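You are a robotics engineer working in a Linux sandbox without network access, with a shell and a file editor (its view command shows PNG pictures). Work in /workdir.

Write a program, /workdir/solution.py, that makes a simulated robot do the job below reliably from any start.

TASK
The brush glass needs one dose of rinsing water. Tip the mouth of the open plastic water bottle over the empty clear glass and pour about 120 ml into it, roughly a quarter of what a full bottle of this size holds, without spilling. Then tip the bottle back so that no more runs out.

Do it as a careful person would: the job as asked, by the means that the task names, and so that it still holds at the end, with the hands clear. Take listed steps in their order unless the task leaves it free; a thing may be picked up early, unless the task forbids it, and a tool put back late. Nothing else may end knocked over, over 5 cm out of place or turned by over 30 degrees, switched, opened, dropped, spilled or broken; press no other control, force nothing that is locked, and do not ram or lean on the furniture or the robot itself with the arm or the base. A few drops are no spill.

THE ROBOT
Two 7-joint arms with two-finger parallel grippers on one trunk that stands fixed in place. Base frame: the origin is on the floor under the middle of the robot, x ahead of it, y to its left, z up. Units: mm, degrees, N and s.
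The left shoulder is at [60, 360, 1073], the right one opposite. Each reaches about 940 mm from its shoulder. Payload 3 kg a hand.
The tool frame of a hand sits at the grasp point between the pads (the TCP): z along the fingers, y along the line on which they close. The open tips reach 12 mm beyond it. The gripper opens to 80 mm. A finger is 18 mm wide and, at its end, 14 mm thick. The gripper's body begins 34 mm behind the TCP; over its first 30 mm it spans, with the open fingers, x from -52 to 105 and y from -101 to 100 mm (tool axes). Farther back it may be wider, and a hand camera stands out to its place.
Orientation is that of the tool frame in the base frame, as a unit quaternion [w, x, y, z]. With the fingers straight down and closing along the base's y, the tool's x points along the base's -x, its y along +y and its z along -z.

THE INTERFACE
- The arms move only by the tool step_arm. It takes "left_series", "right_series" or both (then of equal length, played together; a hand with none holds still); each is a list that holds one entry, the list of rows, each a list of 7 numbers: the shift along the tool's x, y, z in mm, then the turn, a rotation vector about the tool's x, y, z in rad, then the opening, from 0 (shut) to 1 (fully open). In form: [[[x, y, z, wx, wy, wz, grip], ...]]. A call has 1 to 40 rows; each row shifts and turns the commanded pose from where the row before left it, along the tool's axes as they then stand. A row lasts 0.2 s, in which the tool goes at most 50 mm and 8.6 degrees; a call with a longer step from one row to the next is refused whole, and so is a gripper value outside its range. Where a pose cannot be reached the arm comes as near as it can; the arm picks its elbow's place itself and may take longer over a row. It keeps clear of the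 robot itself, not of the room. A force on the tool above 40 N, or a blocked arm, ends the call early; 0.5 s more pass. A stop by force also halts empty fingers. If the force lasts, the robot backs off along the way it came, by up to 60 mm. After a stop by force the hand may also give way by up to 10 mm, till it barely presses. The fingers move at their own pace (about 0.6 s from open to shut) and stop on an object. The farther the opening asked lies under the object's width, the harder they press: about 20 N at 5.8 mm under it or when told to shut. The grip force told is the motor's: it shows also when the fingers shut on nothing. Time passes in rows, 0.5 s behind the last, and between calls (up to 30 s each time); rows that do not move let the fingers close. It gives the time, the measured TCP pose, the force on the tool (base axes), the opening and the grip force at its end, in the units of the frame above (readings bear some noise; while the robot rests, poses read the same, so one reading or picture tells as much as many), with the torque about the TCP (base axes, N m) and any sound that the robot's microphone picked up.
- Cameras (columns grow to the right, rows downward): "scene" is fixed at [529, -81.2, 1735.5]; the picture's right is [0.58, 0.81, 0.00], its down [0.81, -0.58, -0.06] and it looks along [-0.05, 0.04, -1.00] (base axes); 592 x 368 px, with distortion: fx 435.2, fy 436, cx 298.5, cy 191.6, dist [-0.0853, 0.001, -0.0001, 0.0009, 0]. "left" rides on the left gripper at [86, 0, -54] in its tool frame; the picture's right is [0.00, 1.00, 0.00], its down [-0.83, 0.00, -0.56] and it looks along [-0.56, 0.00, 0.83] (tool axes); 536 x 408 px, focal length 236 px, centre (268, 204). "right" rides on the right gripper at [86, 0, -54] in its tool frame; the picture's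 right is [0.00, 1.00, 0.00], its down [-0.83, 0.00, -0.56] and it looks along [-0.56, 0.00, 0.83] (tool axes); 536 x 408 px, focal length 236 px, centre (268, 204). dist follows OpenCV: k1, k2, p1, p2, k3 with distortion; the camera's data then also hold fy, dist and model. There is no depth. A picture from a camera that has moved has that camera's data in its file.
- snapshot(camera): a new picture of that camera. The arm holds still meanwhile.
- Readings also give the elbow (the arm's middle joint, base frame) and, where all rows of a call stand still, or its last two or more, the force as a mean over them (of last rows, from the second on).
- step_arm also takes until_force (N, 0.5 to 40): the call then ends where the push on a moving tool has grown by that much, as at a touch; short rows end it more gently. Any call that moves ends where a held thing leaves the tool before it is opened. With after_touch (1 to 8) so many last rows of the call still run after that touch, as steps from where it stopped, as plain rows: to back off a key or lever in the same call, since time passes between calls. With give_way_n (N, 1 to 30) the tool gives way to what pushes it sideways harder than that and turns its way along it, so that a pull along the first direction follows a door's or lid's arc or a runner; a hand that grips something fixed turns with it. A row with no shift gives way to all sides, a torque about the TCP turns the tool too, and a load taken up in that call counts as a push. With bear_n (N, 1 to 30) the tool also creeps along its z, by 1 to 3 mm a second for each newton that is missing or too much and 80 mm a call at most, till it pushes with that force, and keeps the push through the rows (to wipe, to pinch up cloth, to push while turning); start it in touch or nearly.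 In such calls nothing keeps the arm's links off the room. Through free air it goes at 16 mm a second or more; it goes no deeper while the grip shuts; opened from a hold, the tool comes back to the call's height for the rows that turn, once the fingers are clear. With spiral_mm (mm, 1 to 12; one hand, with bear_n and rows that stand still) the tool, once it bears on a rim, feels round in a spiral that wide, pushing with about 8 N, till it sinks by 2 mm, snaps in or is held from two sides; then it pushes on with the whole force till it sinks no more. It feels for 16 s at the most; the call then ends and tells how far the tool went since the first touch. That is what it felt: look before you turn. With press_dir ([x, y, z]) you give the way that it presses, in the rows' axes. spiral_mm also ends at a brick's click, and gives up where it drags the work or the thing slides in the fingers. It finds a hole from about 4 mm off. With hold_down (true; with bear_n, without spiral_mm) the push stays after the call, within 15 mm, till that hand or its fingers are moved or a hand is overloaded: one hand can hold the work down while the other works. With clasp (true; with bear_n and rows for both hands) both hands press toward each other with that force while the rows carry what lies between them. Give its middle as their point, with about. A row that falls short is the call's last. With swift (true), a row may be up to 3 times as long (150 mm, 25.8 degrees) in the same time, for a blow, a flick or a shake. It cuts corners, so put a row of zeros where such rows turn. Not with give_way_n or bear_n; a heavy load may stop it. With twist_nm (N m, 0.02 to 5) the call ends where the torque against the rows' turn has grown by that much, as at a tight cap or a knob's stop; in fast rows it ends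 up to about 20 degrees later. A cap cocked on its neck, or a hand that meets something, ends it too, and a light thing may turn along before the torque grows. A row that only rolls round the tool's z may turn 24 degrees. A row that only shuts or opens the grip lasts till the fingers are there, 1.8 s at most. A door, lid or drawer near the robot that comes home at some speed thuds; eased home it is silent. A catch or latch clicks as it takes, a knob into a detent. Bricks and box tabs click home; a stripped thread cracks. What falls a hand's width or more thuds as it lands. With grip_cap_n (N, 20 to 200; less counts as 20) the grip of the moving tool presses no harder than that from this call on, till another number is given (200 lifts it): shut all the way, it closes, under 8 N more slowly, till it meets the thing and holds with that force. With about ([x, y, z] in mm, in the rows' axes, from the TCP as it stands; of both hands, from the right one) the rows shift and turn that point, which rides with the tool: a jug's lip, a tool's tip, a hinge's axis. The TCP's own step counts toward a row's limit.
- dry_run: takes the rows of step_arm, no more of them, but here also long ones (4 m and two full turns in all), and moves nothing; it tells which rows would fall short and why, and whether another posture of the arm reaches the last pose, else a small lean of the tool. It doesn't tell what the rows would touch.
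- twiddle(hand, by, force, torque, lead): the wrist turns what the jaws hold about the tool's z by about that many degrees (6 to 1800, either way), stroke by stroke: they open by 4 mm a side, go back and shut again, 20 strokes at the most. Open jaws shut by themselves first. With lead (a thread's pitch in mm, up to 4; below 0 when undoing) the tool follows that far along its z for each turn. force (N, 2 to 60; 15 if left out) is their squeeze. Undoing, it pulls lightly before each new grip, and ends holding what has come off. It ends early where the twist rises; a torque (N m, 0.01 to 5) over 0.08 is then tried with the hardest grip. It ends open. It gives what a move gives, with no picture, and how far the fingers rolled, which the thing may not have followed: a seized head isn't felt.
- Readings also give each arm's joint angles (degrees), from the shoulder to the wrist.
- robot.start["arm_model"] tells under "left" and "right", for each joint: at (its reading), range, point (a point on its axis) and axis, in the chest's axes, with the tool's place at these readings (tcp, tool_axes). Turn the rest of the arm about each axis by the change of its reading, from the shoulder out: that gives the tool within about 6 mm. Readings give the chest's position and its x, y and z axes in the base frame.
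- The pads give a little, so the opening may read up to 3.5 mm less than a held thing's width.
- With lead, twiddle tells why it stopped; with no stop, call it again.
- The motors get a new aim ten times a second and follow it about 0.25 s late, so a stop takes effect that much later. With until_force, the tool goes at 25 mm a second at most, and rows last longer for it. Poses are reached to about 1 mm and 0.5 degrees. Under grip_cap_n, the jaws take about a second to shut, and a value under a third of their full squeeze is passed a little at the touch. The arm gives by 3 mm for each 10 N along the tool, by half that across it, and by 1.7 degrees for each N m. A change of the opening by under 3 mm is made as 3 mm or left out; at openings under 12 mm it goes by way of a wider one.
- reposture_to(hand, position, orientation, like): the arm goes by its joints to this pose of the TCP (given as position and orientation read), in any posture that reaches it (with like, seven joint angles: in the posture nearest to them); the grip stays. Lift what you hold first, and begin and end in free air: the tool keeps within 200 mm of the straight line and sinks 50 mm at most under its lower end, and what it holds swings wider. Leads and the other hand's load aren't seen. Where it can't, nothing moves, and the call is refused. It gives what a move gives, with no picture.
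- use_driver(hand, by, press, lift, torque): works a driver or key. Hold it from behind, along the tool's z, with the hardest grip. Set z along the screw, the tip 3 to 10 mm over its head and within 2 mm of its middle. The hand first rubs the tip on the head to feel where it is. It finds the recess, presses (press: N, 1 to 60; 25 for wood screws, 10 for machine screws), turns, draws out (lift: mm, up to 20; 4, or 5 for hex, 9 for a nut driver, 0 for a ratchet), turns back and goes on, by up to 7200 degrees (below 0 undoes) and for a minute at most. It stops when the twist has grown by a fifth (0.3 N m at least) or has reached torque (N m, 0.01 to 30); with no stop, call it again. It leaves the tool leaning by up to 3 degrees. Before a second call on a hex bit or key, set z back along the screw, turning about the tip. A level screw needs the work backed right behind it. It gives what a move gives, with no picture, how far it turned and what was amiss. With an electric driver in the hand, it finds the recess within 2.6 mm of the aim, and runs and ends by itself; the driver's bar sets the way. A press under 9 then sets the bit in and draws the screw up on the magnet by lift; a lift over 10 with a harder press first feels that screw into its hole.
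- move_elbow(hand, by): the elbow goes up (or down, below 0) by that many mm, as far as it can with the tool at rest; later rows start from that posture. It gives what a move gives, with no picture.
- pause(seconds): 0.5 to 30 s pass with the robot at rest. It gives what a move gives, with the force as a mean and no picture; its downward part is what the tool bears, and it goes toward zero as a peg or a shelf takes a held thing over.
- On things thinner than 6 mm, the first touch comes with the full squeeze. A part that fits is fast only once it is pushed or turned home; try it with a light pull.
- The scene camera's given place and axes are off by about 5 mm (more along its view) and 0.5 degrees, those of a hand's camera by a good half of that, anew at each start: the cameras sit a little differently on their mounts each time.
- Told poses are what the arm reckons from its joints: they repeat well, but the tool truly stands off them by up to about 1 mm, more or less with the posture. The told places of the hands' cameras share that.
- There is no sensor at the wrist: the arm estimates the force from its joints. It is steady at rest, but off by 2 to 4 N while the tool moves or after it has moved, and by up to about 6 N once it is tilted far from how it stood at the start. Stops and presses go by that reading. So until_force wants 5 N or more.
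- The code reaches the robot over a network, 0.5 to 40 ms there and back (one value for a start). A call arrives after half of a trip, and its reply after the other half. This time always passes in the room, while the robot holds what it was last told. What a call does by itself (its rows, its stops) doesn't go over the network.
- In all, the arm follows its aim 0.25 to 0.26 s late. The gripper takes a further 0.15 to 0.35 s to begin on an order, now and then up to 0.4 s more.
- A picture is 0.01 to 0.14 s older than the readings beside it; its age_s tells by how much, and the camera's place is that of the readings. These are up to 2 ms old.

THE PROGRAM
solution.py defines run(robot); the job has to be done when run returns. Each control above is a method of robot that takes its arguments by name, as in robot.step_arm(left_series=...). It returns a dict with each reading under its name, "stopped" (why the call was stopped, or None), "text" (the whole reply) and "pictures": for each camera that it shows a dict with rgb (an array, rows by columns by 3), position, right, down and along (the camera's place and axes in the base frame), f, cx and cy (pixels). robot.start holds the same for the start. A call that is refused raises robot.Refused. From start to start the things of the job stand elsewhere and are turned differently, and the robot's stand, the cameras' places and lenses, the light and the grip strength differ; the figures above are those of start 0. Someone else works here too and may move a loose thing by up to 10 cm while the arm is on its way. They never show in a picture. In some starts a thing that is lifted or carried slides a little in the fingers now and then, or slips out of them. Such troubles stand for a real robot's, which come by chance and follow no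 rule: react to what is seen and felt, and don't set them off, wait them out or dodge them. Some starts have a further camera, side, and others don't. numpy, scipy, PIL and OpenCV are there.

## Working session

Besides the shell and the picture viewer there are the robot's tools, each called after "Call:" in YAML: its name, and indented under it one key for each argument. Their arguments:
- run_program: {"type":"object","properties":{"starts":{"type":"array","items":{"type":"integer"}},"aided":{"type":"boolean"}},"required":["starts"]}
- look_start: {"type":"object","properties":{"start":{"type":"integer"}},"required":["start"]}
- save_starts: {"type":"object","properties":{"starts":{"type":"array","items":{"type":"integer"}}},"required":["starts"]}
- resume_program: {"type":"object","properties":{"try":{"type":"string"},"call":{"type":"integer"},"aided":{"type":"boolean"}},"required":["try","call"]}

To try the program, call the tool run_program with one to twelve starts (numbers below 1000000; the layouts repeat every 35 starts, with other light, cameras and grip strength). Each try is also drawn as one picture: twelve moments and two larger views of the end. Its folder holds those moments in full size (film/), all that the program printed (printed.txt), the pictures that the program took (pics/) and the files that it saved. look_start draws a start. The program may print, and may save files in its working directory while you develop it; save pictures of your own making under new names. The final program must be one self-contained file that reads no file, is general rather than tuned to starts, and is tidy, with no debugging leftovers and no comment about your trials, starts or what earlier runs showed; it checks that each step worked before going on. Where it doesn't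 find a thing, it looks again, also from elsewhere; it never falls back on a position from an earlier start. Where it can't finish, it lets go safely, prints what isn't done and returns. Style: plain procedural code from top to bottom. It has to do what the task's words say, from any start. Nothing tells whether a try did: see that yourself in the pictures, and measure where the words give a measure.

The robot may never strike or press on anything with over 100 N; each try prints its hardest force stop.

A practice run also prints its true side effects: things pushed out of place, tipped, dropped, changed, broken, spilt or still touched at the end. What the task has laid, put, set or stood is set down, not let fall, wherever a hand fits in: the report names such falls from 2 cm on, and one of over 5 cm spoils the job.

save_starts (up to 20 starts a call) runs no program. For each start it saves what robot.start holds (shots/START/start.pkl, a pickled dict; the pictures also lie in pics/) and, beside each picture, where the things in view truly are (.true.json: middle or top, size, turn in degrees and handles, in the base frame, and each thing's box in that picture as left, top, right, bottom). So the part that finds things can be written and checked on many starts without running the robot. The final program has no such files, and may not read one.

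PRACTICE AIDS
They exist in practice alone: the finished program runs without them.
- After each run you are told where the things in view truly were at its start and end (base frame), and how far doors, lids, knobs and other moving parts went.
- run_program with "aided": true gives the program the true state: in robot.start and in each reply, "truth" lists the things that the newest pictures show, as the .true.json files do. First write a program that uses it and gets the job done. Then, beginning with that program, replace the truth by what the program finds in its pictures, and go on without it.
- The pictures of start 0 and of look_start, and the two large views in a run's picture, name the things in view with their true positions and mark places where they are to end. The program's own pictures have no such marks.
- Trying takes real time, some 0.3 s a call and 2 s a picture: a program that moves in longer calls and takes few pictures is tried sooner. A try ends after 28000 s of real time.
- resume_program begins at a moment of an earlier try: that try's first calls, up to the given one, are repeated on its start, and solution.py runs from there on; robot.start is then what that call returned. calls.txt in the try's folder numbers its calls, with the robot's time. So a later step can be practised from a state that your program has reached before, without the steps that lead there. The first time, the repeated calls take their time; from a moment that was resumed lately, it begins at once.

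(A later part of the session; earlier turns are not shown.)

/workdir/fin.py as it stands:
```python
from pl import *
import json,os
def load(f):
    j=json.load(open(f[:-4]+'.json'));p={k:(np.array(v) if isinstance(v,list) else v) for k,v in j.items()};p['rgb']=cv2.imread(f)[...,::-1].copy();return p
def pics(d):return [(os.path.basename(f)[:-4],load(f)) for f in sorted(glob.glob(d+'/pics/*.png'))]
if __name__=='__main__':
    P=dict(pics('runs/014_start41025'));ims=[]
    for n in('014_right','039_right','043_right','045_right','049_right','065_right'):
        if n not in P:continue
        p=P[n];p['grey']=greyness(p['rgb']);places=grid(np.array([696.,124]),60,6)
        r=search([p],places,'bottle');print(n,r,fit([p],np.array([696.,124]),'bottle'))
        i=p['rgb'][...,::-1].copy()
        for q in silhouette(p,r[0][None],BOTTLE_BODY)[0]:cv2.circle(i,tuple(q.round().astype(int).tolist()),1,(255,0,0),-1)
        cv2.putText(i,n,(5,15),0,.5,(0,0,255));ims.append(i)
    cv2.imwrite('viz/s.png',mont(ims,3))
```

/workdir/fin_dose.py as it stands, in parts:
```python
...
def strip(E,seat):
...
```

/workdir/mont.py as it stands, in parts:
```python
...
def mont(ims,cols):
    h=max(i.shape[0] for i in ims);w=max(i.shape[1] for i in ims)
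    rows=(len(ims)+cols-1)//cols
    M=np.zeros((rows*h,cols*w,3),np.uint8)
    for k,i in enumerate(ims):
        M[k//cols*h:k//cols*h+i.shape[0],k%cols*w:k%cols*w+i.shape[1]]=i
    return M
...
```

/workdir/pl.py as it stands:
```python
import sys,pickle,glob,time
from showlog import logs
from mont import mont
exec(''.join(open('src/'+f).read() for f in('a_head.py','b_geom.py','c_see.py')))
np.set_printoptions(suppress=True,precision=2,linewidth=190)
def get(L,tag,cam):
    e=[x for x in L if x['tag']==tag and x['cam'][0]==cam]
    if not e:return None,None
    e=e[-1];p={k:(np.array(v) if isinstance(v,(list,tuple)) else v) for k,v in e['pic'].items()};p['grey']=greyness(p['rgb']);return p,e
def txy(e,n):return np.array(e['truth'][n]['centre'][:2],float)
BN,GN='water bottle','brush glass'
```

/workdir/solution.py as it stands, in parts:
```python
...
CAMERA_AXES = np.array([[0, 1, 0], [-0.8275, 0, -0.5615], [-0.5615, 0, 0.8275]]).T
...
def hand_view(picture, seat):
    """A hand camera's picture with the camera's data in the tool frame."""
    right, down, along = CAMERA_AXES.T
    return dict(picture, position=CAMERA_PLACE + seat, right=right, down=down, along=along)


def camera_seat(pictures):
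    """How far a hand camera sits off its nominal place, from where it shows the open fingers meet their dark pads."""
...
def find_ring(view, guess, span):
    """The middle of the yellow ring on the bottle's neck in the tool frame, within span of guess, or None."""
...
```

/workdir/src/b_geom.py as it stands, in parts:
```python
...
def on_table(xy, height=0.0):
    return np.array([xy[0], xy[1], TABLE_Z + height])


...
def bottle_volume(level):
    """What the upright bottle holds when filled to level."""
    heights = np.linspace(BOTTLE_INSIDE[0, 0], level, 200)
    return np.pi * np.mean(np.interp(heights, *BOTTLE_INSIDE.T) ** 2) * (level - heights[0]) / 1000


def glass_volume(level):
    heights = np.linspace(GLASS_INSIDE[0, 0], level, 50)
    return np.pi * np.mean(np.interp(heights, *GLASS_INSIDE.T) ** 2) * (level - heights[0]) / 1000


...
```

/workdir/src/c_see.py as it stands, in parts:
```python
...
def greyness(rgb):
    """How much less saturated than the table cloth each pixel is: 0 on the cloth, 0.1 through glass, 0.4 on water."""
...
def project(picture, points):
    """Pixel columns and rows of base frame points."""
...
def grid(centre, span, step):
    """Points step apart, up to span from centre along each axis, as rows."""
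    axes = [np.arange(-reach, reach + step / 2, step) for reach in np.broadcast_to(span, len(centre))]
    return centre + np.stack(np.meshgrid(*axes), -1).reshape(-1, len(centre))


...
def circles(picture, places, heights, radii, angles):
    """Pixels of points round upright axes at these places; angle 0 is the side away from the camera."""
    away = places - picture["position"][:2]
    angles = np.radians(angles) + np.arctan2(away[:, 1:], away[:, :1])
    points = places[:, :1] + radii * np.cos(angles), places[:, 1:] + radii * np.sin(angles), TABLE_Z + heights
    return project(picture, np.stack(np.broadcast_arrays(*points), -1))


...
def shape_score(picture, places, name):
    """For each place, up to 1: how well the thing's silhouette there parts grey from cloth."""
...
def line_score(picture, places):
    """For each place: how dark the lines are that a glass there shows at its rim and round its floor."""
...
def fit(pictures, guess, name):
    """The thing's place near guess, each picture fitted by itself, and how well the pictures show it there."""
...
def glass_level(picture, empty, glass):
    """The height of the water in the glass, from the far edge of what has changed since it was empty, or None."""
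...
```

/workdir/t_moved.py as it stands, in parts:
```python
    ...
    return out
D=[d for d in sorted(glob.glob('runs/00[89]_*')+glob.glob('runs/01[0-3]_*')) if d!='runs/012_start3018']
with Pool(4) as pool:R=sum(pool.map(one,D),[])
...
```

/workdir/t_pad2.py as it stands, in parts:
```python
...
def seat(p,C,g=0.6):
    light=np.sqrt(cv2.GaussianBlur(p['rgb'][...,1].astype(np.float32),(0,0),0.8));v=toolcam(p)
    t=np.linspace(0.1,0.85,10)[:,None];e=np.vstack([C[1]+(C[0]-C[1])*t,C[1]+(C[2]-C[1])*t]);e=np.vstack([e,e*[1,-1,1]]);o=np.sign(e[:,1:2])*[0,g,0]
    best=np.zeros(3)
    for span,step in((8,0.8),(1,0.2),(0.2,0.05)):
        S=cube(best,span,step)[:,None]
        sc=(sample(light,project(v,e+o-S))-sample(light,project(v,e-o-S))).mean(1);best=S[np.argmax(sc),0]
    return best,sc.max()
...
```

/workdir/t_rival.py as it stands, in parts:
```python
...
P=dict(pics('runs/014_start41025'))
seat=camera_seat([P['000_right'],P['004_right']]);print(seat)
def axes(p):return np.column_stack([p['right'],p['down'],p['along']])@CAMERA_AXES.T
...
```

View /workdir/viz/s.png

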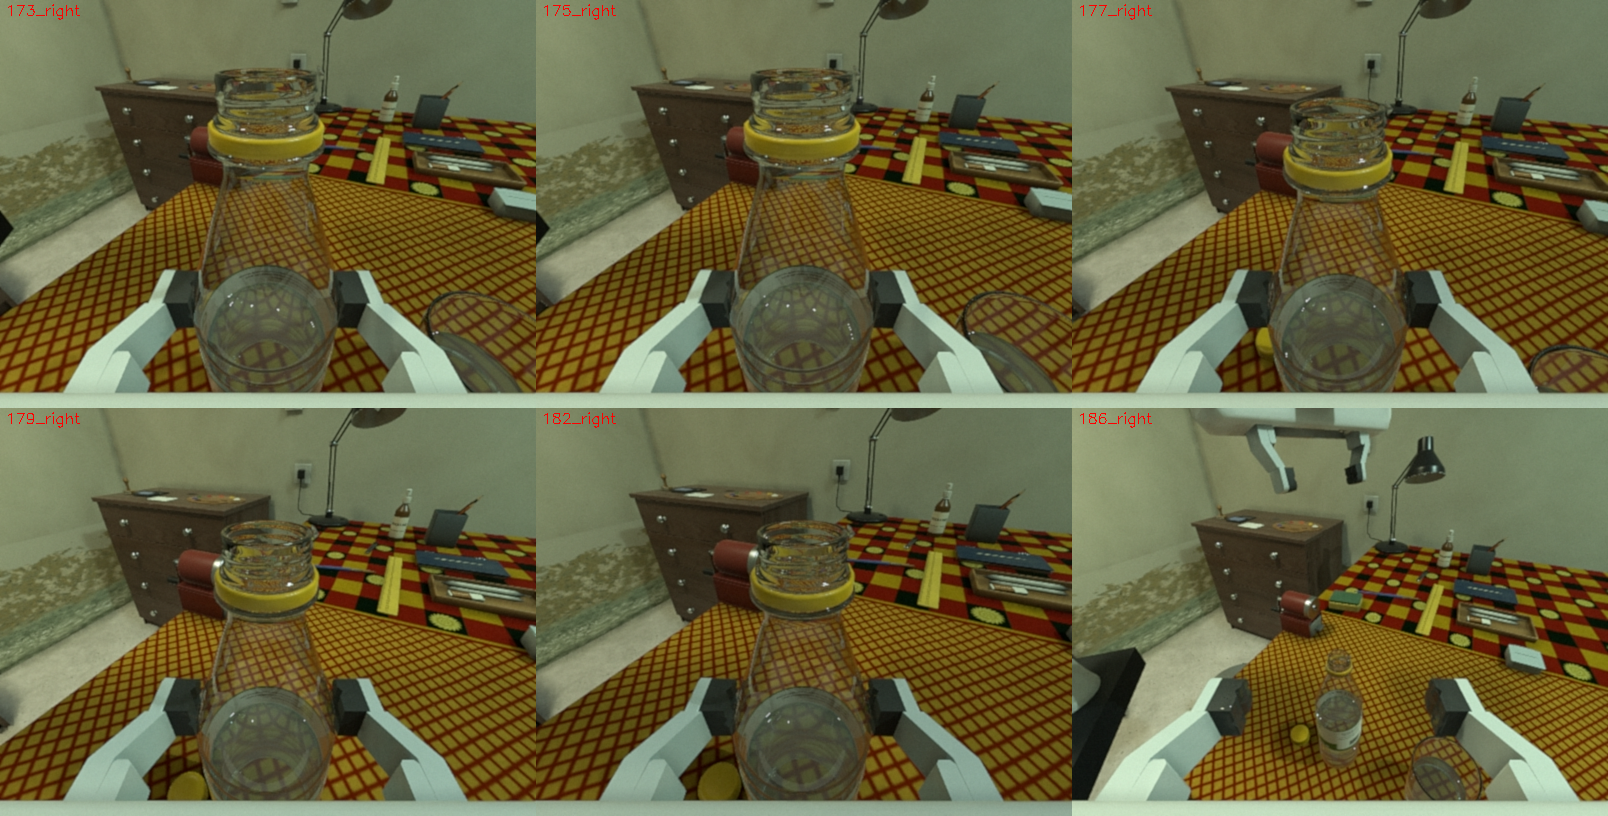

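View /workdir/viz/d15.png

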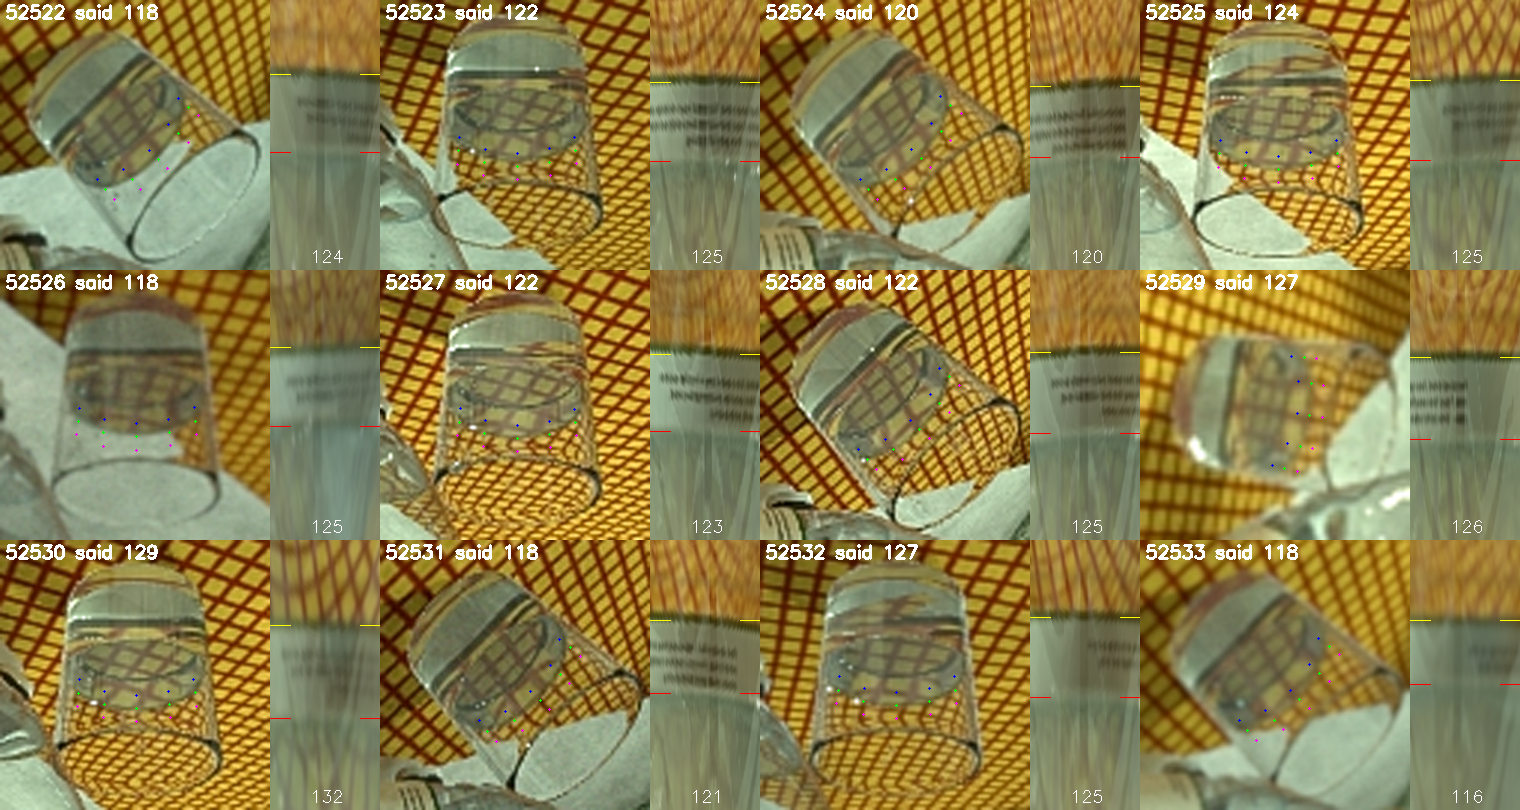

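Call:
run_program:
  starts: [70034,70035,70036,70037,70038,70039,70040,70041,70042,70043,70044,70050]

```text
start 70034: the program ran to its end; ended at 111 s after 124 calls; force stops 0; side effects: none; picture: runs/016_start70034/film.png
truly, at the start (base frame, mm): water bottle middle [607.0, 129.0, 866.0], turned 125.0 degrees; brush glass middle [962.0, -214.0, 806.0], turned 171.0 degrees; lid middle [559.0, 64.0, 766.0], turned -45.0 degrees; sharpener crank middle [575.0, 415.0, 811.0], turned to 0.0 degrees (shut 0.0, open 360.0)
truly, at the end (base frame, mm): water bottle middle [607.0, 129.0, 866.0], turned 125.0 degrees; brush glass middle [962.0, -214.0, 806.0], turned 171.0 degrees; lid middle [559.0, 64.0, 766.0], turned -45.0 degrees; eraser case lid middle [1073.0, 55.0, 787.0], turned to -0.0 degrees (shut 0.0, open 120.0); eraser case middle [1075.0, 57.0, 773.0], turned -45.0 degrees; white block eraser middle [1100.0, 209.0, 770.0], turned -39.0 degrees
truly, parts that move: sharpener crank turns from 0 (shut) to 360 (open) degrees: 0 at the start, 0 to 0 on the way, 0 at the end; eraser case lid turns from 0 (shut) to 120 (open) degrees: -0 at the start, -0 to -0 on the way, -0 at the end; plain ear cup turns from 0 (shut) to 95 (open) degrees: 0 at the start, 0 to 0 on the way, 0 at the end; keyed ear cup turns from 0 (shut) to 95 (open) degrees: 0 at the start, 0 to 0 on the way, 0 at the end
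Poured about 127 ml and put the bottle down.

start 70035: the program ran to its end; ended at 90 s after 89 calls; force stops 0; side effects: none; picture: runs/016_start70035/film.png
truly, at the start (base frame, mm): water bottle middle [510.0, -37.0, 866.0], turned 62.0 degrees; brush glass middle [683.0, -100.0, 806.0], turned -105.0 degrees; lid middle [523.0, 99.0, 766.0], turned -45.0 degrees; shavings tray middle [602.0, 388.0, 783.0], turned -45.0 degrees; sharpener crank middle [539.0, 451.0, 811.0], turned to 0.0 degrees (shut 0.0, open 360.0)
truly, at the end (base frame, mm): water bottle middle [510.0, -38.0, 866.0], turned 70.0 degrees; brush glass middle [683.0, -100.0, 806.0], turned -105.0 degrees; lid middle [523.0, 99.0, 766.0], turned -45.0 degrees
truly, parts that move: sharpener crank turns from 0 (shut) to 360 (open) degrees: 0 at the start, 0 to 0 on the way, 0 at the end
Poured about 122 ml and put the bottle down.

start 70036: the program ran to its end; ended at 96 s after 94 calls; force stops 0; side effects: none; picture: runs/016_start70036/film.png
truly, at the start (base frame, mm): water bottle middle [701.0, 39.0, 866.0], turned -66.0 degrees; brush glass middle [825.0, -124.0, 806.0], turned 78.0 degrees; sharpener crank middle [539.0, 451.0, 811.0], turned to 0.0 degrees (shut 0.0, open 360.0); shavings tray middle [602.0, 388.0, 783.0], turned -45.0 degrees; lid middle [523.0, 99.0, 766.0], turned -45.0 degrees; sponge middle [750.0, 467.0, 776.0]
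truly, at the end (base frame, mm): water bottle middle [702.0, 40.0, 866.0], turned -73.0 degrees; brush glass middle [825.0, -124.0, 806.0], turned 78.0 degrees; lid middle [523.0, 99.0, 766.0], turned -45.0 degrees; eraser case lid middle [1038.0, 90.0, 787.0], turned to -0.0 degrees (shut 0.0, open 120.0)
truly, parts that move: sharpener crank turns from 0 (shut) to 360 (open) degrees: 0 at the start, 0 to 0 on the way, 0 at the end; eraser case lid turns from 0 (shut) to 120 (open) degrees: -0 at the start, -0 to -0 on the way, -0 at the end; plain ear cup turns from 0 (shut) to 95 (open) degrees: 0 at the start, 0 to 0 on the way, 0 at the end
Poured about 119 ml and put the bottle down.

start 70037: the program ran to its end; ended at 134 s after 141 calls; force stops 0; side effects: none; picture: runs/016_start70037/film.png
truly, at the start (base frame, mm): water bottle middle [758.0, 129.0, 866.0], turned -162.0 degrees; brush glass middle [799.0, -32.0, 806.0], turned 165.0 degrees; lid middle [594.0, 170.0, 766.0], turned -45.0 degrees; sharpener crank middle [610.0, 522.0, 811.0], turned to 0.0 degrees (shut 0.0, open 360.0); shavings tray middle [672.0, 459.0, 783.0], turned -45.0 degrees
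truly, at the end (base frame, mm): water bottle middle [757.0, 127.0, 866.0], turned -160.0 degrees; brush glass middle [799.0, -32.0, 806.0], turned 165.0 degrees; lid middle [594.0, 170.0, 766.0], turned -45.0 degrees
truly, parts that move: sharpener crank turns from 0 (shut) to 360 (open) degrees: 0 at the start, 0 to 0 on the way, 0 at the end; eraser case lid turns from 0 (shut) to 120 (open) degrees: -0 at the start, -0 to -0 on the way, -0 at the end
Stopped: the bottle has slid in the fingers
Poured about 121 ml and put the bottle down.

start 70038: the program ran to its end; ended at 98 s after 99 calls; force stops 0; side effects: none; picture: runs/016_start70038/film.png
truly, at the start (base frame, mm): water bottle middle [808.0, -13.0, 866.0], turned -48.0 degrees; brush glass middle [816.0, -209.0, 806.0], turned 1.0 degrees; lid middle [559.0, 134.0, 766.0], turned -45.0 degrees
truly, at the end (base frame, mm): water bottle middle [808.0, -13.0, 866.0], turned -49.0 degrees; brush glass middle [816.0, -209.0, 806.0], turned 1.0 degrees; lid middle [559.0, 134.0, 766.0], turned -45.0 degrees
truly, parts that move: eraser case lid turns from 0 (shut) to 120 (open) degrees: -0 at the start, -0 to -0 on the way, -0 at the end; plain ear cup turns from 0 (shut) to 95 (open) degrees: 0 at the start, 0 to 0 on the way, 0 at the end; keyed ear cup turns from 0 (shut) to 95 (open) degrees: 0 at the start, 0 to 0 on the way, 0 at the end
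Poured about 119 ml and put the bottle down.

start 70039: the program ran to its end; ended at 106 s after 103 calls; force stops 0; side effects: none; picture: runs/016_start70039/film.png
truly, at the start (base frame, mm): water bottle middle [854.0, 39.0, 866.0], turned -114.0 degrees; brush glass middle [926.0, -184.0, 806.0], turned -176.0 degrees; lid middle [594.0, 170.0, 766.0], turned -45.0 degrees
truly, at the end (base frame, mm): water bottle middle [853.0, 39.0, 866.0], turned -114.0 degrees; brush glass middle [926.0, -184.0, 806.0], turned -176.0 degrees; lid middle [594.0, 170.0, 766.0], turned -45.0 degrees; eraser case lid middle [1108.0, 161.0, 787.0], turned to -0.0 degrees (shut 0.0, open 120.0)
truly, parts that move: eraser case lid turns from 0 (shut) to 120 (open) degrees: -0 at the start, -0 to -0 on the way, -0 at the end; plain ear cup turns from 0 (shut) to 95 (open) degrees: 0 at the start, 0 to 0 on the way, 0 at the end; keyed ear cup turns from 0 (shut) to 95 (open) degrees: 0 at the start, 0 to 0 on the way, 0 at the end
Poured about 121 ml and put the bottle down.

start 70040: the program ran to its end; ended at 97 s after 98 calls; force stops 0; side effects: none; picture: runs/016_start70040/film.png
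truly, at the start (base frame, mm): water bottle middle [696.0, 124.0, 866.0], turned -28.0 degrees; brush glass middle [873.0, -36.0, 806.0], turned -117.0 degrees; sharpener crank middle [575.0, 486.0, 811.0], turned to 0.0 degrees (shut 0.0, open 360.0); shavings tray middle [637.0, 423.0, 783.0], turned -45.0 degrees; lid middle [559.0, 134.0, 766.0], turned -45.0 degrees
truly, at the end (base frame, mm): water bottle middle [697.0, 124.0, 866.0], turned -34.0 degrees; brush glass middle [873.0, -36.0, 806.0], turned -117.0 degrees; lid middle [559.0, 134.0, 766.0], turned -45.0 degrees
truly, parts that move: sharpener crank turns from 0 (shut) to 360 (open) degrees: 0 at the start, 0 to 0 on the way, 0 at the end; eraser case lid turns from 0 (shut) to 120 (open) degrees: -0 at the start, -0 to -0 on the way, -0 at the end; plain ear cup turns from 0 (shut) to 95 (open) degrees: 0 at the start, 0 to 0 on the way, 0 at the end
Poured about 122 ml and put the bottle down.

start 70041: the program ran to its end; ended at 117 s after 133 calls; force stops 0; side effects: none; picture: runs/016_start70041/film.png
truly, at the start (base frame, mm): water bottle middle [590.0, 253.0, 866.0], turned 123.0 degrees; brush glass middle [865.0, -190.0, 806.0], turned 75.0 degrees; lid middle [559.0, 135.0, 766.0], turned -45.0 degrees; sharpener crank middle [575.0, 486.0, 811.0], turned to 0.0 degrees (shut 0.0, open 360.0); shavings tray middle [637.0, 423.0, 783.0], turned -45.0 degrees
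truly, at the end (base frame, mm): water bottle middle [601.0, 253.0, 866.0], turned 124.0 degrees; brush glass middle [865.0, -190.0, 806.0], turned 75.0 degrees; lid middle [559.0, 135.0, 766.0], turned -45.0 degrees; shavings tray middle [637.0, 423.0, 783.0], turned -45.0 degrees
truly, parts that move: sharpener crank turns from 0 (shut) to 360 (open) degrees: 0 at the start, 0 to 0 on the way, 0 at the end; eraser case lid turns from 0 (shut) to 120 (open) degrees: -0 at the start, -0 to -0 on the way, -0 at the end; plain ear cup turns from 0 (shut) to 95 (open) degrees: 0 at the start, 0 to 0 on the way, 0 at the end
Poured about 121 ml and put the bottle down.

start 70042: the program ran to its end; ended at 86 s after 80 calls; force stops 0; side effects: none; picture: runs/016_start70042/film.png
truly, at the start (base frame, mm): water bottle middle [563.0, 34.0, 866.0], turned 148.0 degrees; brush glass middle [707.0, 5.0, 806.0], turned 134.0 degrees; lid middle [559.0, 135.0, 766.0], turned -45.0 degrees
truly, at the end (base frame, mm): water bottle middle [563.0, 34.0, 866.0], turned 143.0 degrees; brush glass middle [707.0, 5.0, 806.0], turned 134.0 degrees; lid middle [559.0, 135.0, 766.0], turned -45.0 degrees; shavings tray middle [637.0, 423.0, 783.0], turned -45.0 degrees
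truly, parts that move: sharpener crank turns from 0 (shut) to 360 (open) degrees: 0 at the start, 0 to 0 on the way, 0 at the end
Poured about 113 ml and put the bottle down.

start 70043: the program ran to its end; ended at 133 s after 138 calls; force stops 0; side effects: none; picture: runs/016_start70043/film.png
truly, at the start (base frame, mm): water bottle middle [646.0, 247.0, 866.0], turned 135.0 degrees; brush glass middle [849.0, 26.0, 806.0], turned 14.0 degrees; lid middle [594.0, 170.0, 766.0], turned -45.0 degrees; sharpener crank middle [610.0, 521.0, 811.0], turned to 0.0 degrees (shut 0.0, open 360.0); shavings tray middle [672.0, 459.0, 783.0], turned -45.0 degrees
truly, at the end (base frame, mm): water bottle middle [644.0, 245.0, 866.0], turned 130.0 degrees; brush glass middle [849.0, 26.0, 806.0], turned 14.0 degrees; lid middle [594.0, 170.0, 766.0], turned -45.0 degrees
truly, parts that move: sharpener crank turns from 0 (shut) to 360 (open) degrees: 0 at the start, 0 to 0 on the way, 0 at the end; eraser case lid turns from 0 (shut) to 120 (open) degrees: -0 at the start, -0 to -0 on the way, -0 at the end
Stopped: the bottle has slid in the fingers
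Poured about 118 ml and put the bottle down.

start 70044: the program ran to its end; ended at 101 s after 104 calls; force stops 0; side effects: none; picture: runs/016_start70044/film.png
truly, at the start (base frame, mm): water bottle middle [614.0, 174.0, 866.0], turned 38.0 degrees; brush glass middle [684.0, -49.0, 806.0], turned 21.0 degrees; sharpener crank middle [575.0, 486.0, 811.0], turned to 0.0 degrees (shut 0.0, open 360.0); shavings tray middle [637.0, 423.0, 783.0], turned -45.0 degrees; lid middle [559.0, 134.0, 766.0], turned -45.0 degrees
truly, at the end (base frame, mm): water bottle middle [613.0, 174.0, 866.0], turned 39.0 degrees; brush glass middle [684.0, -49.0, 806.0], turned 21.0 degrees; lid middle [559.0, 134.0, 766.0], turned -45.0 degrees
truly, parts that move: sharpener crank turns from 0 (shut) to 360 (open) degrees: 0 at the start, 0 to 0 on the way, 0 at the end
Poured about 115 ml and put the bottle down.

start 70050: the program ran to its end; ended at 133 s after 146 calls; force stops 0; side effects: none; picture: runs/016_start70050/film.png
truly, at the start (base frame, mm): water bottle middle [566.0, 18.0, 866.0], turned 60.0 degrees; brush glass middle [892.0, -422.0, 806.0], turned -127.0 degrees; lid middle [523.0, 99.0, 766.0], turned -45.0 degrees
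truly, at the end (base frame, mm): water bottle middle [567.0, 20.0, 866.0], turned 52.0 degrees; brush glass middle [892.0, -422.0, 806.0], turned -127.0 degrees; lid middle [523.0, 99.0, 766.0], turned -45.0 degrees; eraser case lid middle [1038.0, 90.0, 787.0], turned to -0.0 degrees (shut 0.0, open 120.0); eraser case middle [1039.0, 92.0, 773.0], turned -45.0 degrees
truly, parts that move: sharpener crank turns from 0 (shut) to 360 (open) degrees: 0 at the start, 0 to 0 on the way, 0 at the end; eraser case lid turns from 0 (shut) to 120 (open) degrees: -0 at the start, -0 to -0 on the way, -0 at the end; plain ear cup turns from 0 (shut) to 95 (open) degrees: 0 at the start, 0 to 0 on the way, 0 at the end; keyed ear cup turns from 0 (shut) to 95 (open) degrees: 0 at the start, 0 to 0 on the way, 0 at the end
Poured about 117 ml and put the bottle down.
```

```bash
cd /workdir && python3 fin_dose.py '016_*'; echo; cat > t_sl.py <<'E'
from fin import *
def axes(p):return np.column_stack([p['right'],p['down'],p['along']])@CAMERA_AXES.T
ims=[]
for d in sorted(glob.glob('runs/01[56]_*')):
    P=pics(d);D=dict(P);seat=camera_seat([D['000_right'],D['004_right']]);R=[(n,p) for n,p in P if n.endswith('right')]
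    k=max(i for i,(n,p) in enumerate(P) if n.endswith('left'));s=[]
    for n,p in [x for x in P[k:-1] if x[0].endswith('right')]:
        r=find_ring(hand_view(p,seat),np.array([201-118-12,0,4.]),(18,3,3));s.append(None if r is None else round(r[0]))
    print(d[5:],s)
    i=cv2.resize(R[-1][1]['rgb'][...,::-1],(268,204));cv2.putText(i,d[-5:],(5,15),0,.5,(0,0,255));ims.append(i)
cv2.imwrite('viz/e.png',mont(ims,6))
E
python3 t_sl.py; cmp solution.py runs/016_start70050/solution.py && cmp solution.py runs/015_start52522/solution.py && echo same; grep -n '#' solution.py
```

```text
70034  127 128 [ 962. -209.] | 70035  122 126 [683. -99.] | 70036  119 121 [ 826. -121.] | 70037  121 120 [798. -28.] | 70038  119 122 [ 816. -205.] | 70039  121 120 [ 929. -184.] | 70040  122 123 [874. -36.] | 70041  121 123 [ 866. -189.] | 70042  113 114 [708.   3.] | 70043  118 121 [847.  28.] | 70044  115 116 [682. -47.] | 70050  117 142 [ 893. -417.] | 
015_start52522 [82, 82, 82, 82, 82, 82, 82, 82, 82, 82, 82, 82, 82, 82, 82, 82]
015_start52523 [79, 78, 78, 78, 78, 78, 79]
015_start52524 [82, 81, 81, 81, 81, 81]
015_start52525 [83, 83, 83, 83, 83]
015_start52526 [83, 83, 83, 83, 83, 79, 79, 79]
015_start52527 [83, 82, 82, 82, 82, 82, 82, 82, 82, 82, 82]
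015_start52528 [83, 83, 83, 83, 83, 83, 83, 83, 83, 83, 83, 83, 83]
015_start52529 [77, 77, 77, 77, 77, 77, 77, 77, 77, 77, 77, 77, 77]
015_start52530 [71, 71, 71, 71, 64, 59, 60]
015_start52531 [83, 83, 83, 83, 83, 83, 83, 83, 83, 83]
015_start52532 [83, 83, 83, 83, 83, 83, 83, 83]
015_start52533 [82, 82, 82, 82, 82, 82, 82, 82, 82, 82, 82, 82, 82]
016_start70034 [83, 83, 83, 83, 83, 83, 83, 83, 83, 83, 83, 83, 83]
016_start70035 [82, 77, 77, 77, 77, 77]
016_start70036 [83, 77, 77, 77, 76, 76, 76]
016_start70037 [80, 80, 80, 80, 80, 80, 80, 80, 80]
016_start70038 [78, 78, 78, 78, 78, 78, 78, 78]
016_start70039 [82, 82, 82, 82, 82, 82, 82, 83]
016_start70040 [82, 81, 81, 81, 81, 82, 82]
016_start70041 [78, 77, 77, 77, 77, 77, 77, 77, 77, 77, 77, 77, 77, 77]
016_start70042 [83, 83, 83, 83, 83]
016_start70043 [84, 84, 84, 84, 81, 81, 81, 81, 81, 81]
016_start70044 [83, 83, 83, 83, 83, 83, 83, 83, 83]
016_start70050 [83, 77, 77, 77, 77, 77, 77, 77, 77, 77, 77, 77, 77, 77, 77]
same
18:# Shapes, as (height, radius) from the foot up.
28:GRIP_HEIGHTS = 118.0, 122.0     # of the TCP over the bottle's foot; the higher one passes over the glass
29:GRIP_SHORT = 4.0        # the TCP stays this far before the bottle's axis, which keeps the palm off it
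31:MOST_SLIDE = 16.0       # a bottle that has slid farther down in the fingers is put down
34:OVER_TILT = 66.0        # the lip is over the glass from this tilt on, and nothing runs out yet
36:HELD_BACK = 17.0        # what stays in the tipped bottle beyond what lies under its lip
38:# Where the left and the right camera look at the table from, one pair for each attempt, and what they aim at.
43:# The hand camera in the tool frame: its place, and its right, down and along axes as columns.
47:# The line in the tool frame along which an open finger meets its pad.
50:# Boxes round the hand in the tool frame: fingers, body, connector, camera and wrist.
68:# ---------------------------------------------------------------- geometry
146:# ---------------------------------------------------------------- planning
303:# ---------------------------------------------------------------- seeing
510:# ---------------------------------------------------------------- moving
588:# ---------------------------------------------------------------- checking
659:# ---------------------------------------------------------------- the steps
```

View /workdir/viz/s.png

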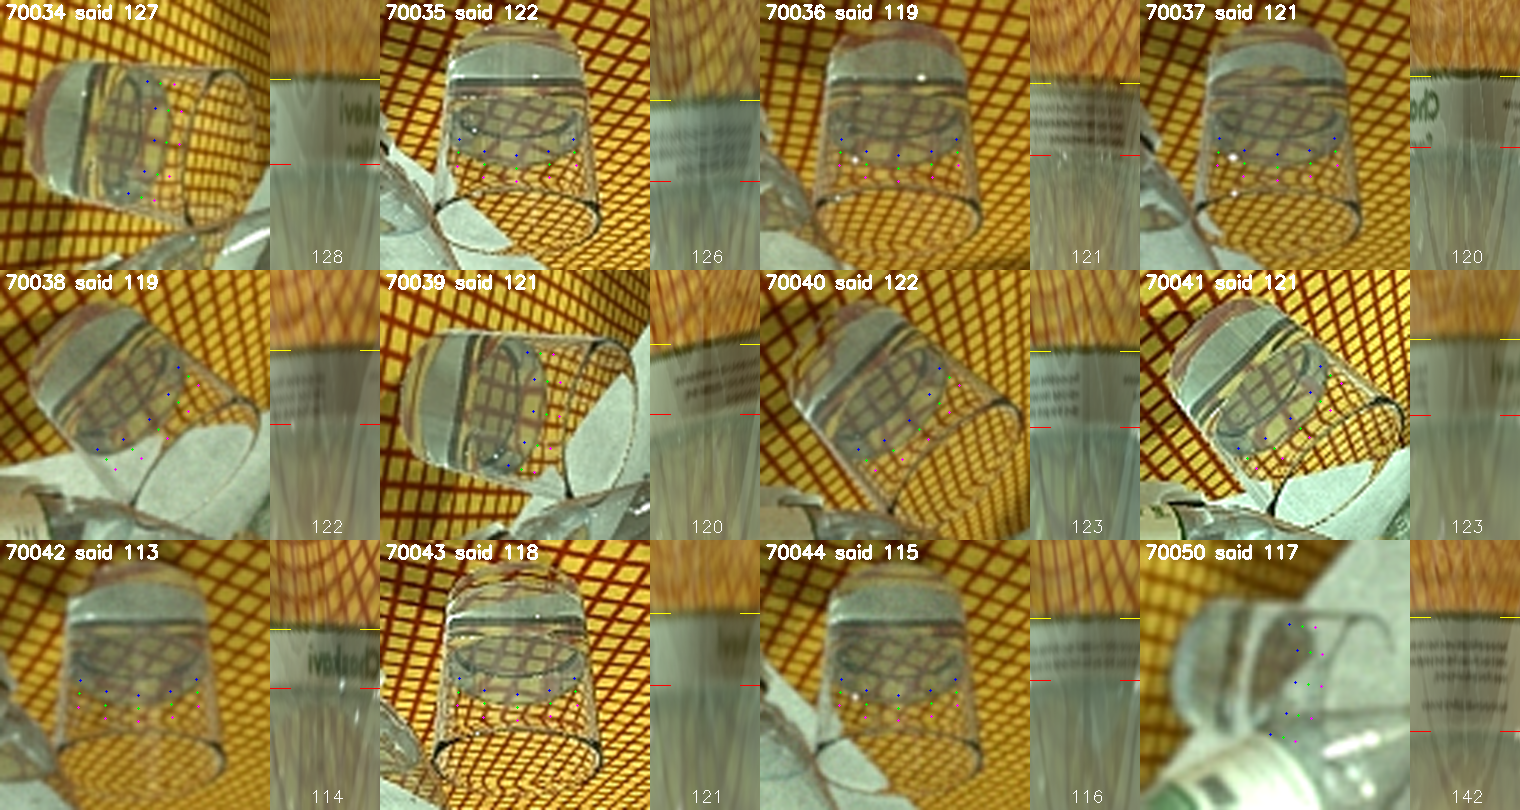

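View /workdir/viz/e.png

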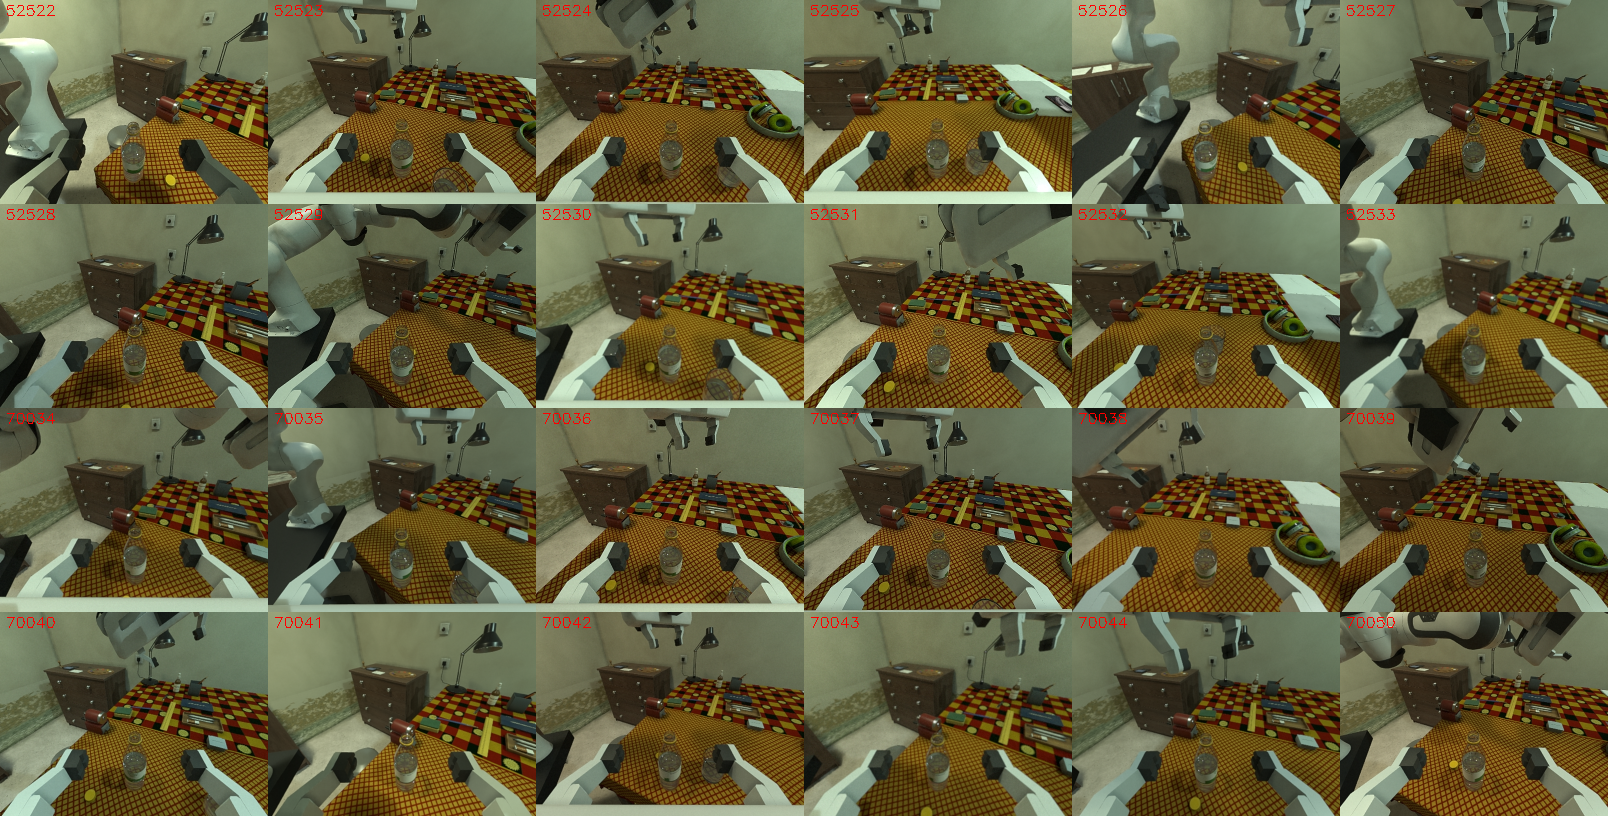

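```bash
cd /workdir && cat > t_15.py <<'E'
from fin import *
def axes(p):return np.column_stack([p['right'],p['down'],p['along']])@CAMERA_AXES.T
ims=[]
for d in ('runs/016_start70050','runs/010_start2115'):
    P=pics(d);D=dict(P);seat=camera_seat([D['000_left'],D['003_left']]);print(d,seat)
    L=[(n,p) for n,p in P if n.endswith('left')];last=L[-1][1]
    same=[(n,p) for n,p in L if np.linalg.norm(p['position']-last['position'])<1]
    print(last['position'],last['along'])
    for n,p in same:p['grey']=greyness(p['rgb']);p['position']=p['position']+axes(p)@seat
    T=np.array([892.,-422]);G=[]
    for n,p in same[:2]:
        g,s=fit([p],fit([p],T,'glass')[0],'glass');G.append(g);print(n,g,s)
    for g in G+[T]:print(g,[round(glass_volume(l)) if (l:=glass_level(p,same[1][1],g)) else None for n,p in same[2:]])
    for j,(n,p) in enumerate([same[0],same[1],same[-2],same[-1]]):
        c=project(p,on_table(T,45)).astype(int);r=50;k=4
        i=cv2.resize(np.clip(p['rgb'][c[1]-r:c[1]+r,c[0]-r:c[0]+r,::-1]*1.4,0,255).astype(np.uint8),None,fx=k,fy=k,interpolation=cv2.INTER_CUBIC)
        g=G[min(j,1)]
        for h,rr,col in((91.5,38.3,(0,0,255)),(0,35.5,(255,0,0))):
            for q in circles(p,g[None],h,rr,np.arange(0,360,20))[0]:cv2.circle(i,tuple(((q-c+r+.5)*k).astype(int).tolist()),1,col,-1)
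        for l,col in((43.3,(0,255,0)),(48.8,(255,0,255))):
            for q in circles(p,g[None],l,35,np.linspace(-60,60,9))[0]:cv2.circle(i,tuple(((q-c+r+.5)*k).astype(int).tolist()),1,col,-1)
        ims.append(i)
cv2.imwrite('viz/s.png',mont(ims,4))
E
python3 t_15.py
```

```text
runs/016_start70050 [-1.3 -1.   3.3]
[ 874.4  115.2 1117.5] [ 0.02 -0.88 -0.47]
071_left [ 892.5 -417. ] 0.4332978
079_left [ 902.5 -407. ] 0.37089944
[ 892.5 -417. ] [None, 20, 42, 80, 96, 113, 127, 144, 155, 149]
[ 902.5 -407. ] [None, 42, 67, 99, 111, 87, 96, 94, 181, 97]
[ 892. -422.] [None, 11, 31, 70, 86, 103, 142, 133, 146, 140]
runs/010_start2115 [ 5.1 -3.4 -2. ]
[ 837.4  -90.  1001.7] [ 0.15 -0.88 -0.45]
068_left [ 892. -423.] 0.47125736
076_left [ 892.  -418.5] 0.46690768
[ 892. -423.] [None, 16, 46, 77, 109, 126, 124]
[ 892.  -418.5] [None, 23, 54, 86, 118, 133, 132]
[ 892. -422.] [None, 18, 48, 79, 111, 128, 126]
```

View /workdir/viz/s.png

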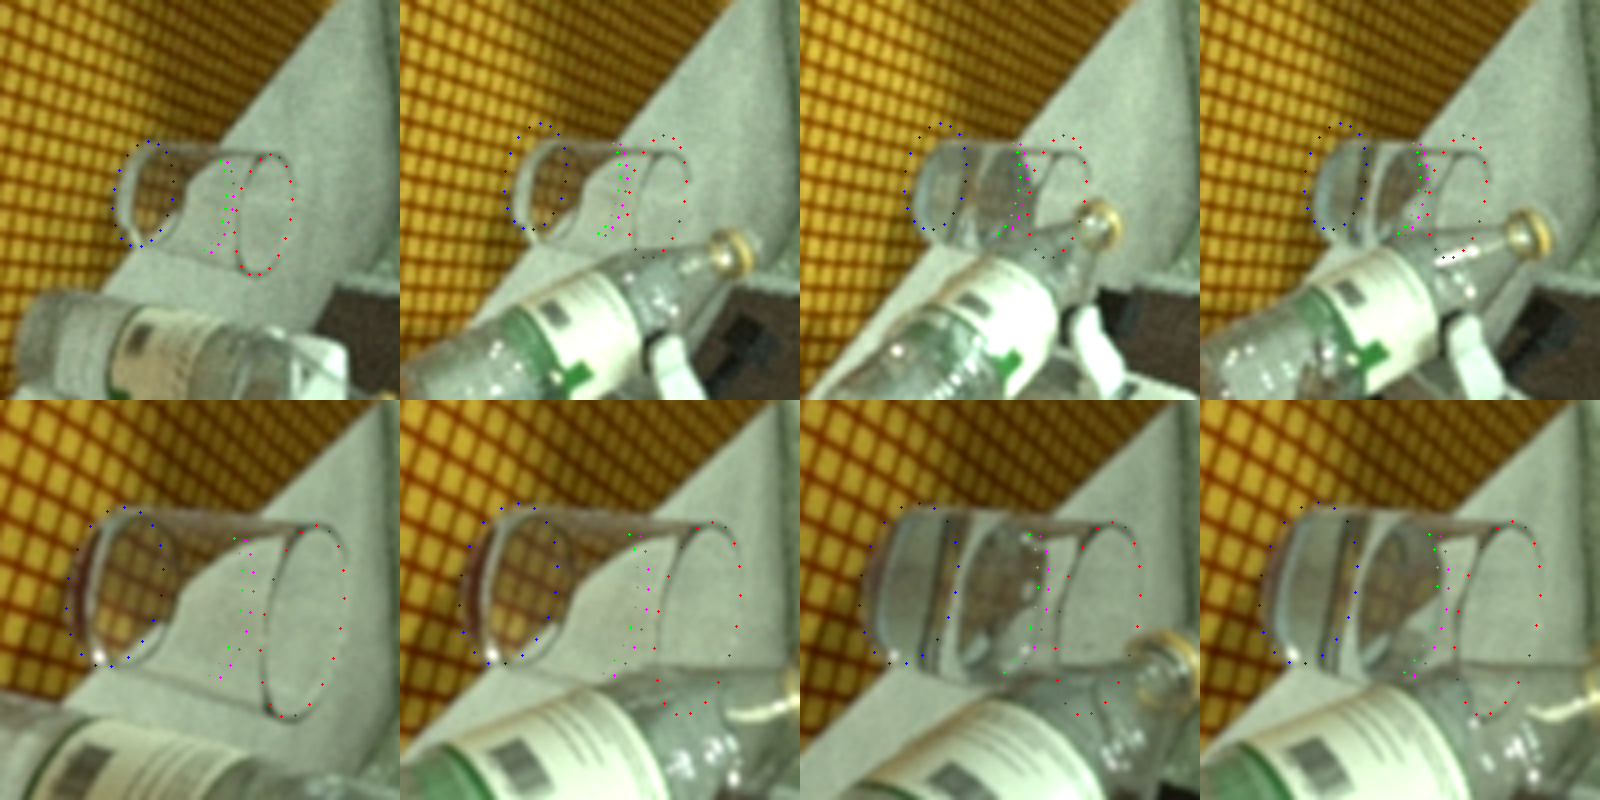

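```bash
cd /workdir && cat > t_two.py <<'E'
import sys
from fin import *
from multiprocessing import Pool
cv2.setNumThreads(1)
src=open('fin_dose.py').read();exec(src[:src.index('ims=[]')])
def match(picture, places):return 0.6*shape_score(picture, places,'glass')+2*line_score(picture,places)
def one(d):
    P=pics(d);D=dict(P);seat={h:camera_seat([D['000_'+h],[p for n,p in P if n.endswith(h)][1]]) for h in('left','right')}
    k=max(i for i,(n,p) in enumerate(P) if n.endswith('left'));last=P[k][1]
    same=[];
    for n,p in P[:k+1][::-1]:
        if n.endswith('left'):
            if np.linalg.norm(p['position']-last['position'])>1:break
            same.insert(0,p)
    for p in same[:2]+[last]:p['grey']=greyness(p['rgb']);p['position']=p['position']+axes(p)@seat['left']
    e=same[0];g=(e['position']+e['along']*(830-e['position'][2])/e['along'][2])[:2]
    g1,s1=fit([e],fit([e],g,'glass')[0],'glass');g2,s2=fit([same[1]],fit([same[1]],g1,'glass')[0],'glass')
    old=match(same[1],grid(g1,3,1)).max()
    E=[p for n,p in P[k:-1] if n.endswith('right') and axes(p)[2,0]>0.99];s=strip(E[1:] or E,seat['right'])
    v=bottle_volume(140)-bottle_volume(s[2]+112.3-s[1]) if s else np.nan
    r=[glass_volume(glass_level(last,same[1],x) or 11) for x in(g1,g2)]
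    return d[5:],np.linalg.norm(on_table(g1,45)-e['position']),s1,s2,old,np.linalg.norm(g1-g2),v,r[0]-v,r[1]-v
D=[d for d in sorted(glob.glob('runs/00[89]_*')+glob.glob('runs/01[0-9]_*')) if d!='runs/012_start3018']
with Pool(2) as pool:R=pool.map(one,D)
A=np.array([r[1:] for r in R]);print(len(R),'min s1 %.2f'%A[:,1].min())
for r in R:
    if r[5]>2 or abs(r[7])>6 or abs(r[8])>6 or r[2]<.55:print(r[0],'dist %.0f s1 %.2f s2 %.2f at old %.2f shift %.1f true %.0f err1 %.0f err2 %.0f'%r[1:])
ok=np.abs(A[:,6])<18;print(A[ok,6].mean(),A[ok,6].std(),A[ok,7].mean(),A[ok,7].std())
E
python3 t_two.py
```

```text
81 min s1 0.43
008_start1001 dist 342 s1 1.01 s2 0.89 at old 0.88 shift 3.0 true 118 err1 8 err2 1
008_start1006 dist 341 s1 0.81 s2 0.80 at old 0.80 shift 0.0 true 145 err1 -10 err2 -10
009_start2104 dist 358 s1 0.52 s2 0.56 at old 0.56 shift 0.5 true 114 err1 4 err2 4
010_start2115 dist 395 s1 0.47 s2 0.47 at old 0.44 shift 4.5 true 138 err1 -14 err2 -5
010_start2118 dist 346 s1 0.88 s2 0.84 at old 0.84 shift 0.0 true 138 err1 -8 err2 -8
010_start2122 dist 338 s1 0.84 s2 0.82 at old 0.81 shift 0.5 true 142 err1 -9 err2 -8
011_start2128 dist 346 s1 0.97 s2 0.90 at old 0.88 shift 2.9 true 126 err1 -1 err2 -6
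012_start3013 dist 348 s1 0.95 s2 0.85 at old 0.85 shift 2.0 true 131 err1 -1 err2 -5
013_start3018 dist 344 s1 0.94 s2 0.80 at old 0.80 shift 2.5 true 118 err1 3 err2 -2
013_start3047 dist 352 s1 0.90 s2 0.85 at old 0.84 shift 1.1 true 127 err1 -6 err2 -4
014_start41022 dist 342 s1 0.81 s2 0.85 at old 0.81 shift 3.5 true 117 err1 -7 err2 0
014_start41025 dist 357 s1 0.91 s2 0.92 at old 0.89 shift 4.0 true 121 err1 -7 err2 0
014_start41029 dist 347 s1 1.00 s2 0.93 at old 0.91 shift 0.7 true 131 err1 -7 err2 -6
014_start41031 dist 344 s1 0.81 s2 0.80 at old 0.80 shift 2.1 true 120 err1 -5 err2 -1
015_start52522 dist 343 s1 0.87 s2 0.86 at old 0.85 shift 1.1 true 124 err1 -6 err2 -6
015_start52523 dist 343 s1 0.89 s2 0.89 at old 0.71 shift 5.4 true 125 err1 -13 err2 -3
015_start52526 dist 350 s1 0.67 s2 0.64 at old 0.64 shift 0.7 true 125 err1 -6 err2 -7
016_start70050 dist 614 s1 0.43 s2 0.37 at old 0.35 shift 14.1 true 142 err1 8 err2 -46
-1.7728034218721591 3.653779716955523 -2.238569113150285 5.493542855767745
```

Call:
save_starts:
  starts: [70050,2115,80515,80550]

```text
shots/70050: start.pkl, pics/000_scene.true.json, pics/000_right.true.json, pics/000_left.true.json
shots/2115: start.pkl, pics/000_scene.true.json, pics/000_right.true.json, pics/000_left.true.json
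shots/80515: start.pkl, pics/000_scene.true.json, pics/000_right.true.json, pics/000_left.true.json
shots/80550: start.pkl, pics/000_scene.true.json, pics/000_right.true.json, pics/000_left.true.json
```

```bash
cd /workdir && cat ds.py | head -30; cat t_plan2.py | head -40; grep -h "plan_grip" runs/010_start2115/log.txt | tail -1
```

```text
from pl import *
from vis0 import load
import os
def build(pat):
    out=[]
    for name,L in logs(pat):
        S={h:camera_seat([load(f'runs/{name}/pics/000_{h}.png'),get(L,'survey',h[0])[0]]) for h in('left','right')};P={}
        for e in L:
            p,_=get([e],e['tag'],e['cam'][0])
            if e['cam'] in S:p['position']=p['position']+e['pose'][e['cam']][1]@S[e['cam']]
            p['e']={k:v for k,v in e.items() if k!='pic'};P[e['tag'],e['cam'][0]]=p
        out.append((name[9:],P,txy(L[2],BN),txy(L[2],GN),S))
    return out
if not os.path.exists('viz/ds.pkl'):pickle.dump(build('00[567]*'),open('viz/ds.pkl','wb'))
DATA=pickle.load(open('viz/ds.pkl','rb'))
from t_plan import *
np.set_printoptions(suppress=True,precision=0,linewidth=170)
d=pickle.load(open(f'shots/1/start.pkl','rb'));a=arm_of(d,'right')
foot=np.array([-GRIP_HEIGHT,0,4.])
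for G in([825,-124],[962,-214],[892,-422],[742,48],[849,27],[583,-95]):
    G=np.array(G,float);out=bearing(G-a['point'][0,:2]);print(G,round(out))
    for tw in(-45,-30,-15,0):
      line=''
      for sk in(0,15,25):
        pour=dict(toward=out+tw-10,skew=sk,lift=24,detour=0)
        way=[pour_pose(G,pour,foot,t) for t in range(0,91,10)]
        best=(-99,)
        for sw in(5,20,35,55):
            q=solve_arm(a,way[0],np.array([out-sw,35+sw/2,sw,100,125,50,0]))
            if q is None:continue
            r=joint_room(a,way,q)
            if r>best[0]:
                q0=q
                for p in way:q=solve_arm(a,p,q)
                best=(r,q0,q)
        line+=' | sk%d %3.0f %s cl %.0f'%(sk,best[0],best[-1][2:] if len(best)>1 else '',clearance(np.vstack([HAND_POINTS,bottle_points(foot)]),way,G))
      print('   ',round(out+tw-10),line)
  10.4 #3 plan_grip {'yaw': np.float64(66.7982146971735), 'height': 118.0, 'posture': array([-33.9, -15.9,  45.7, 152.6, 123.5,  77.2,  38.2])} 
```

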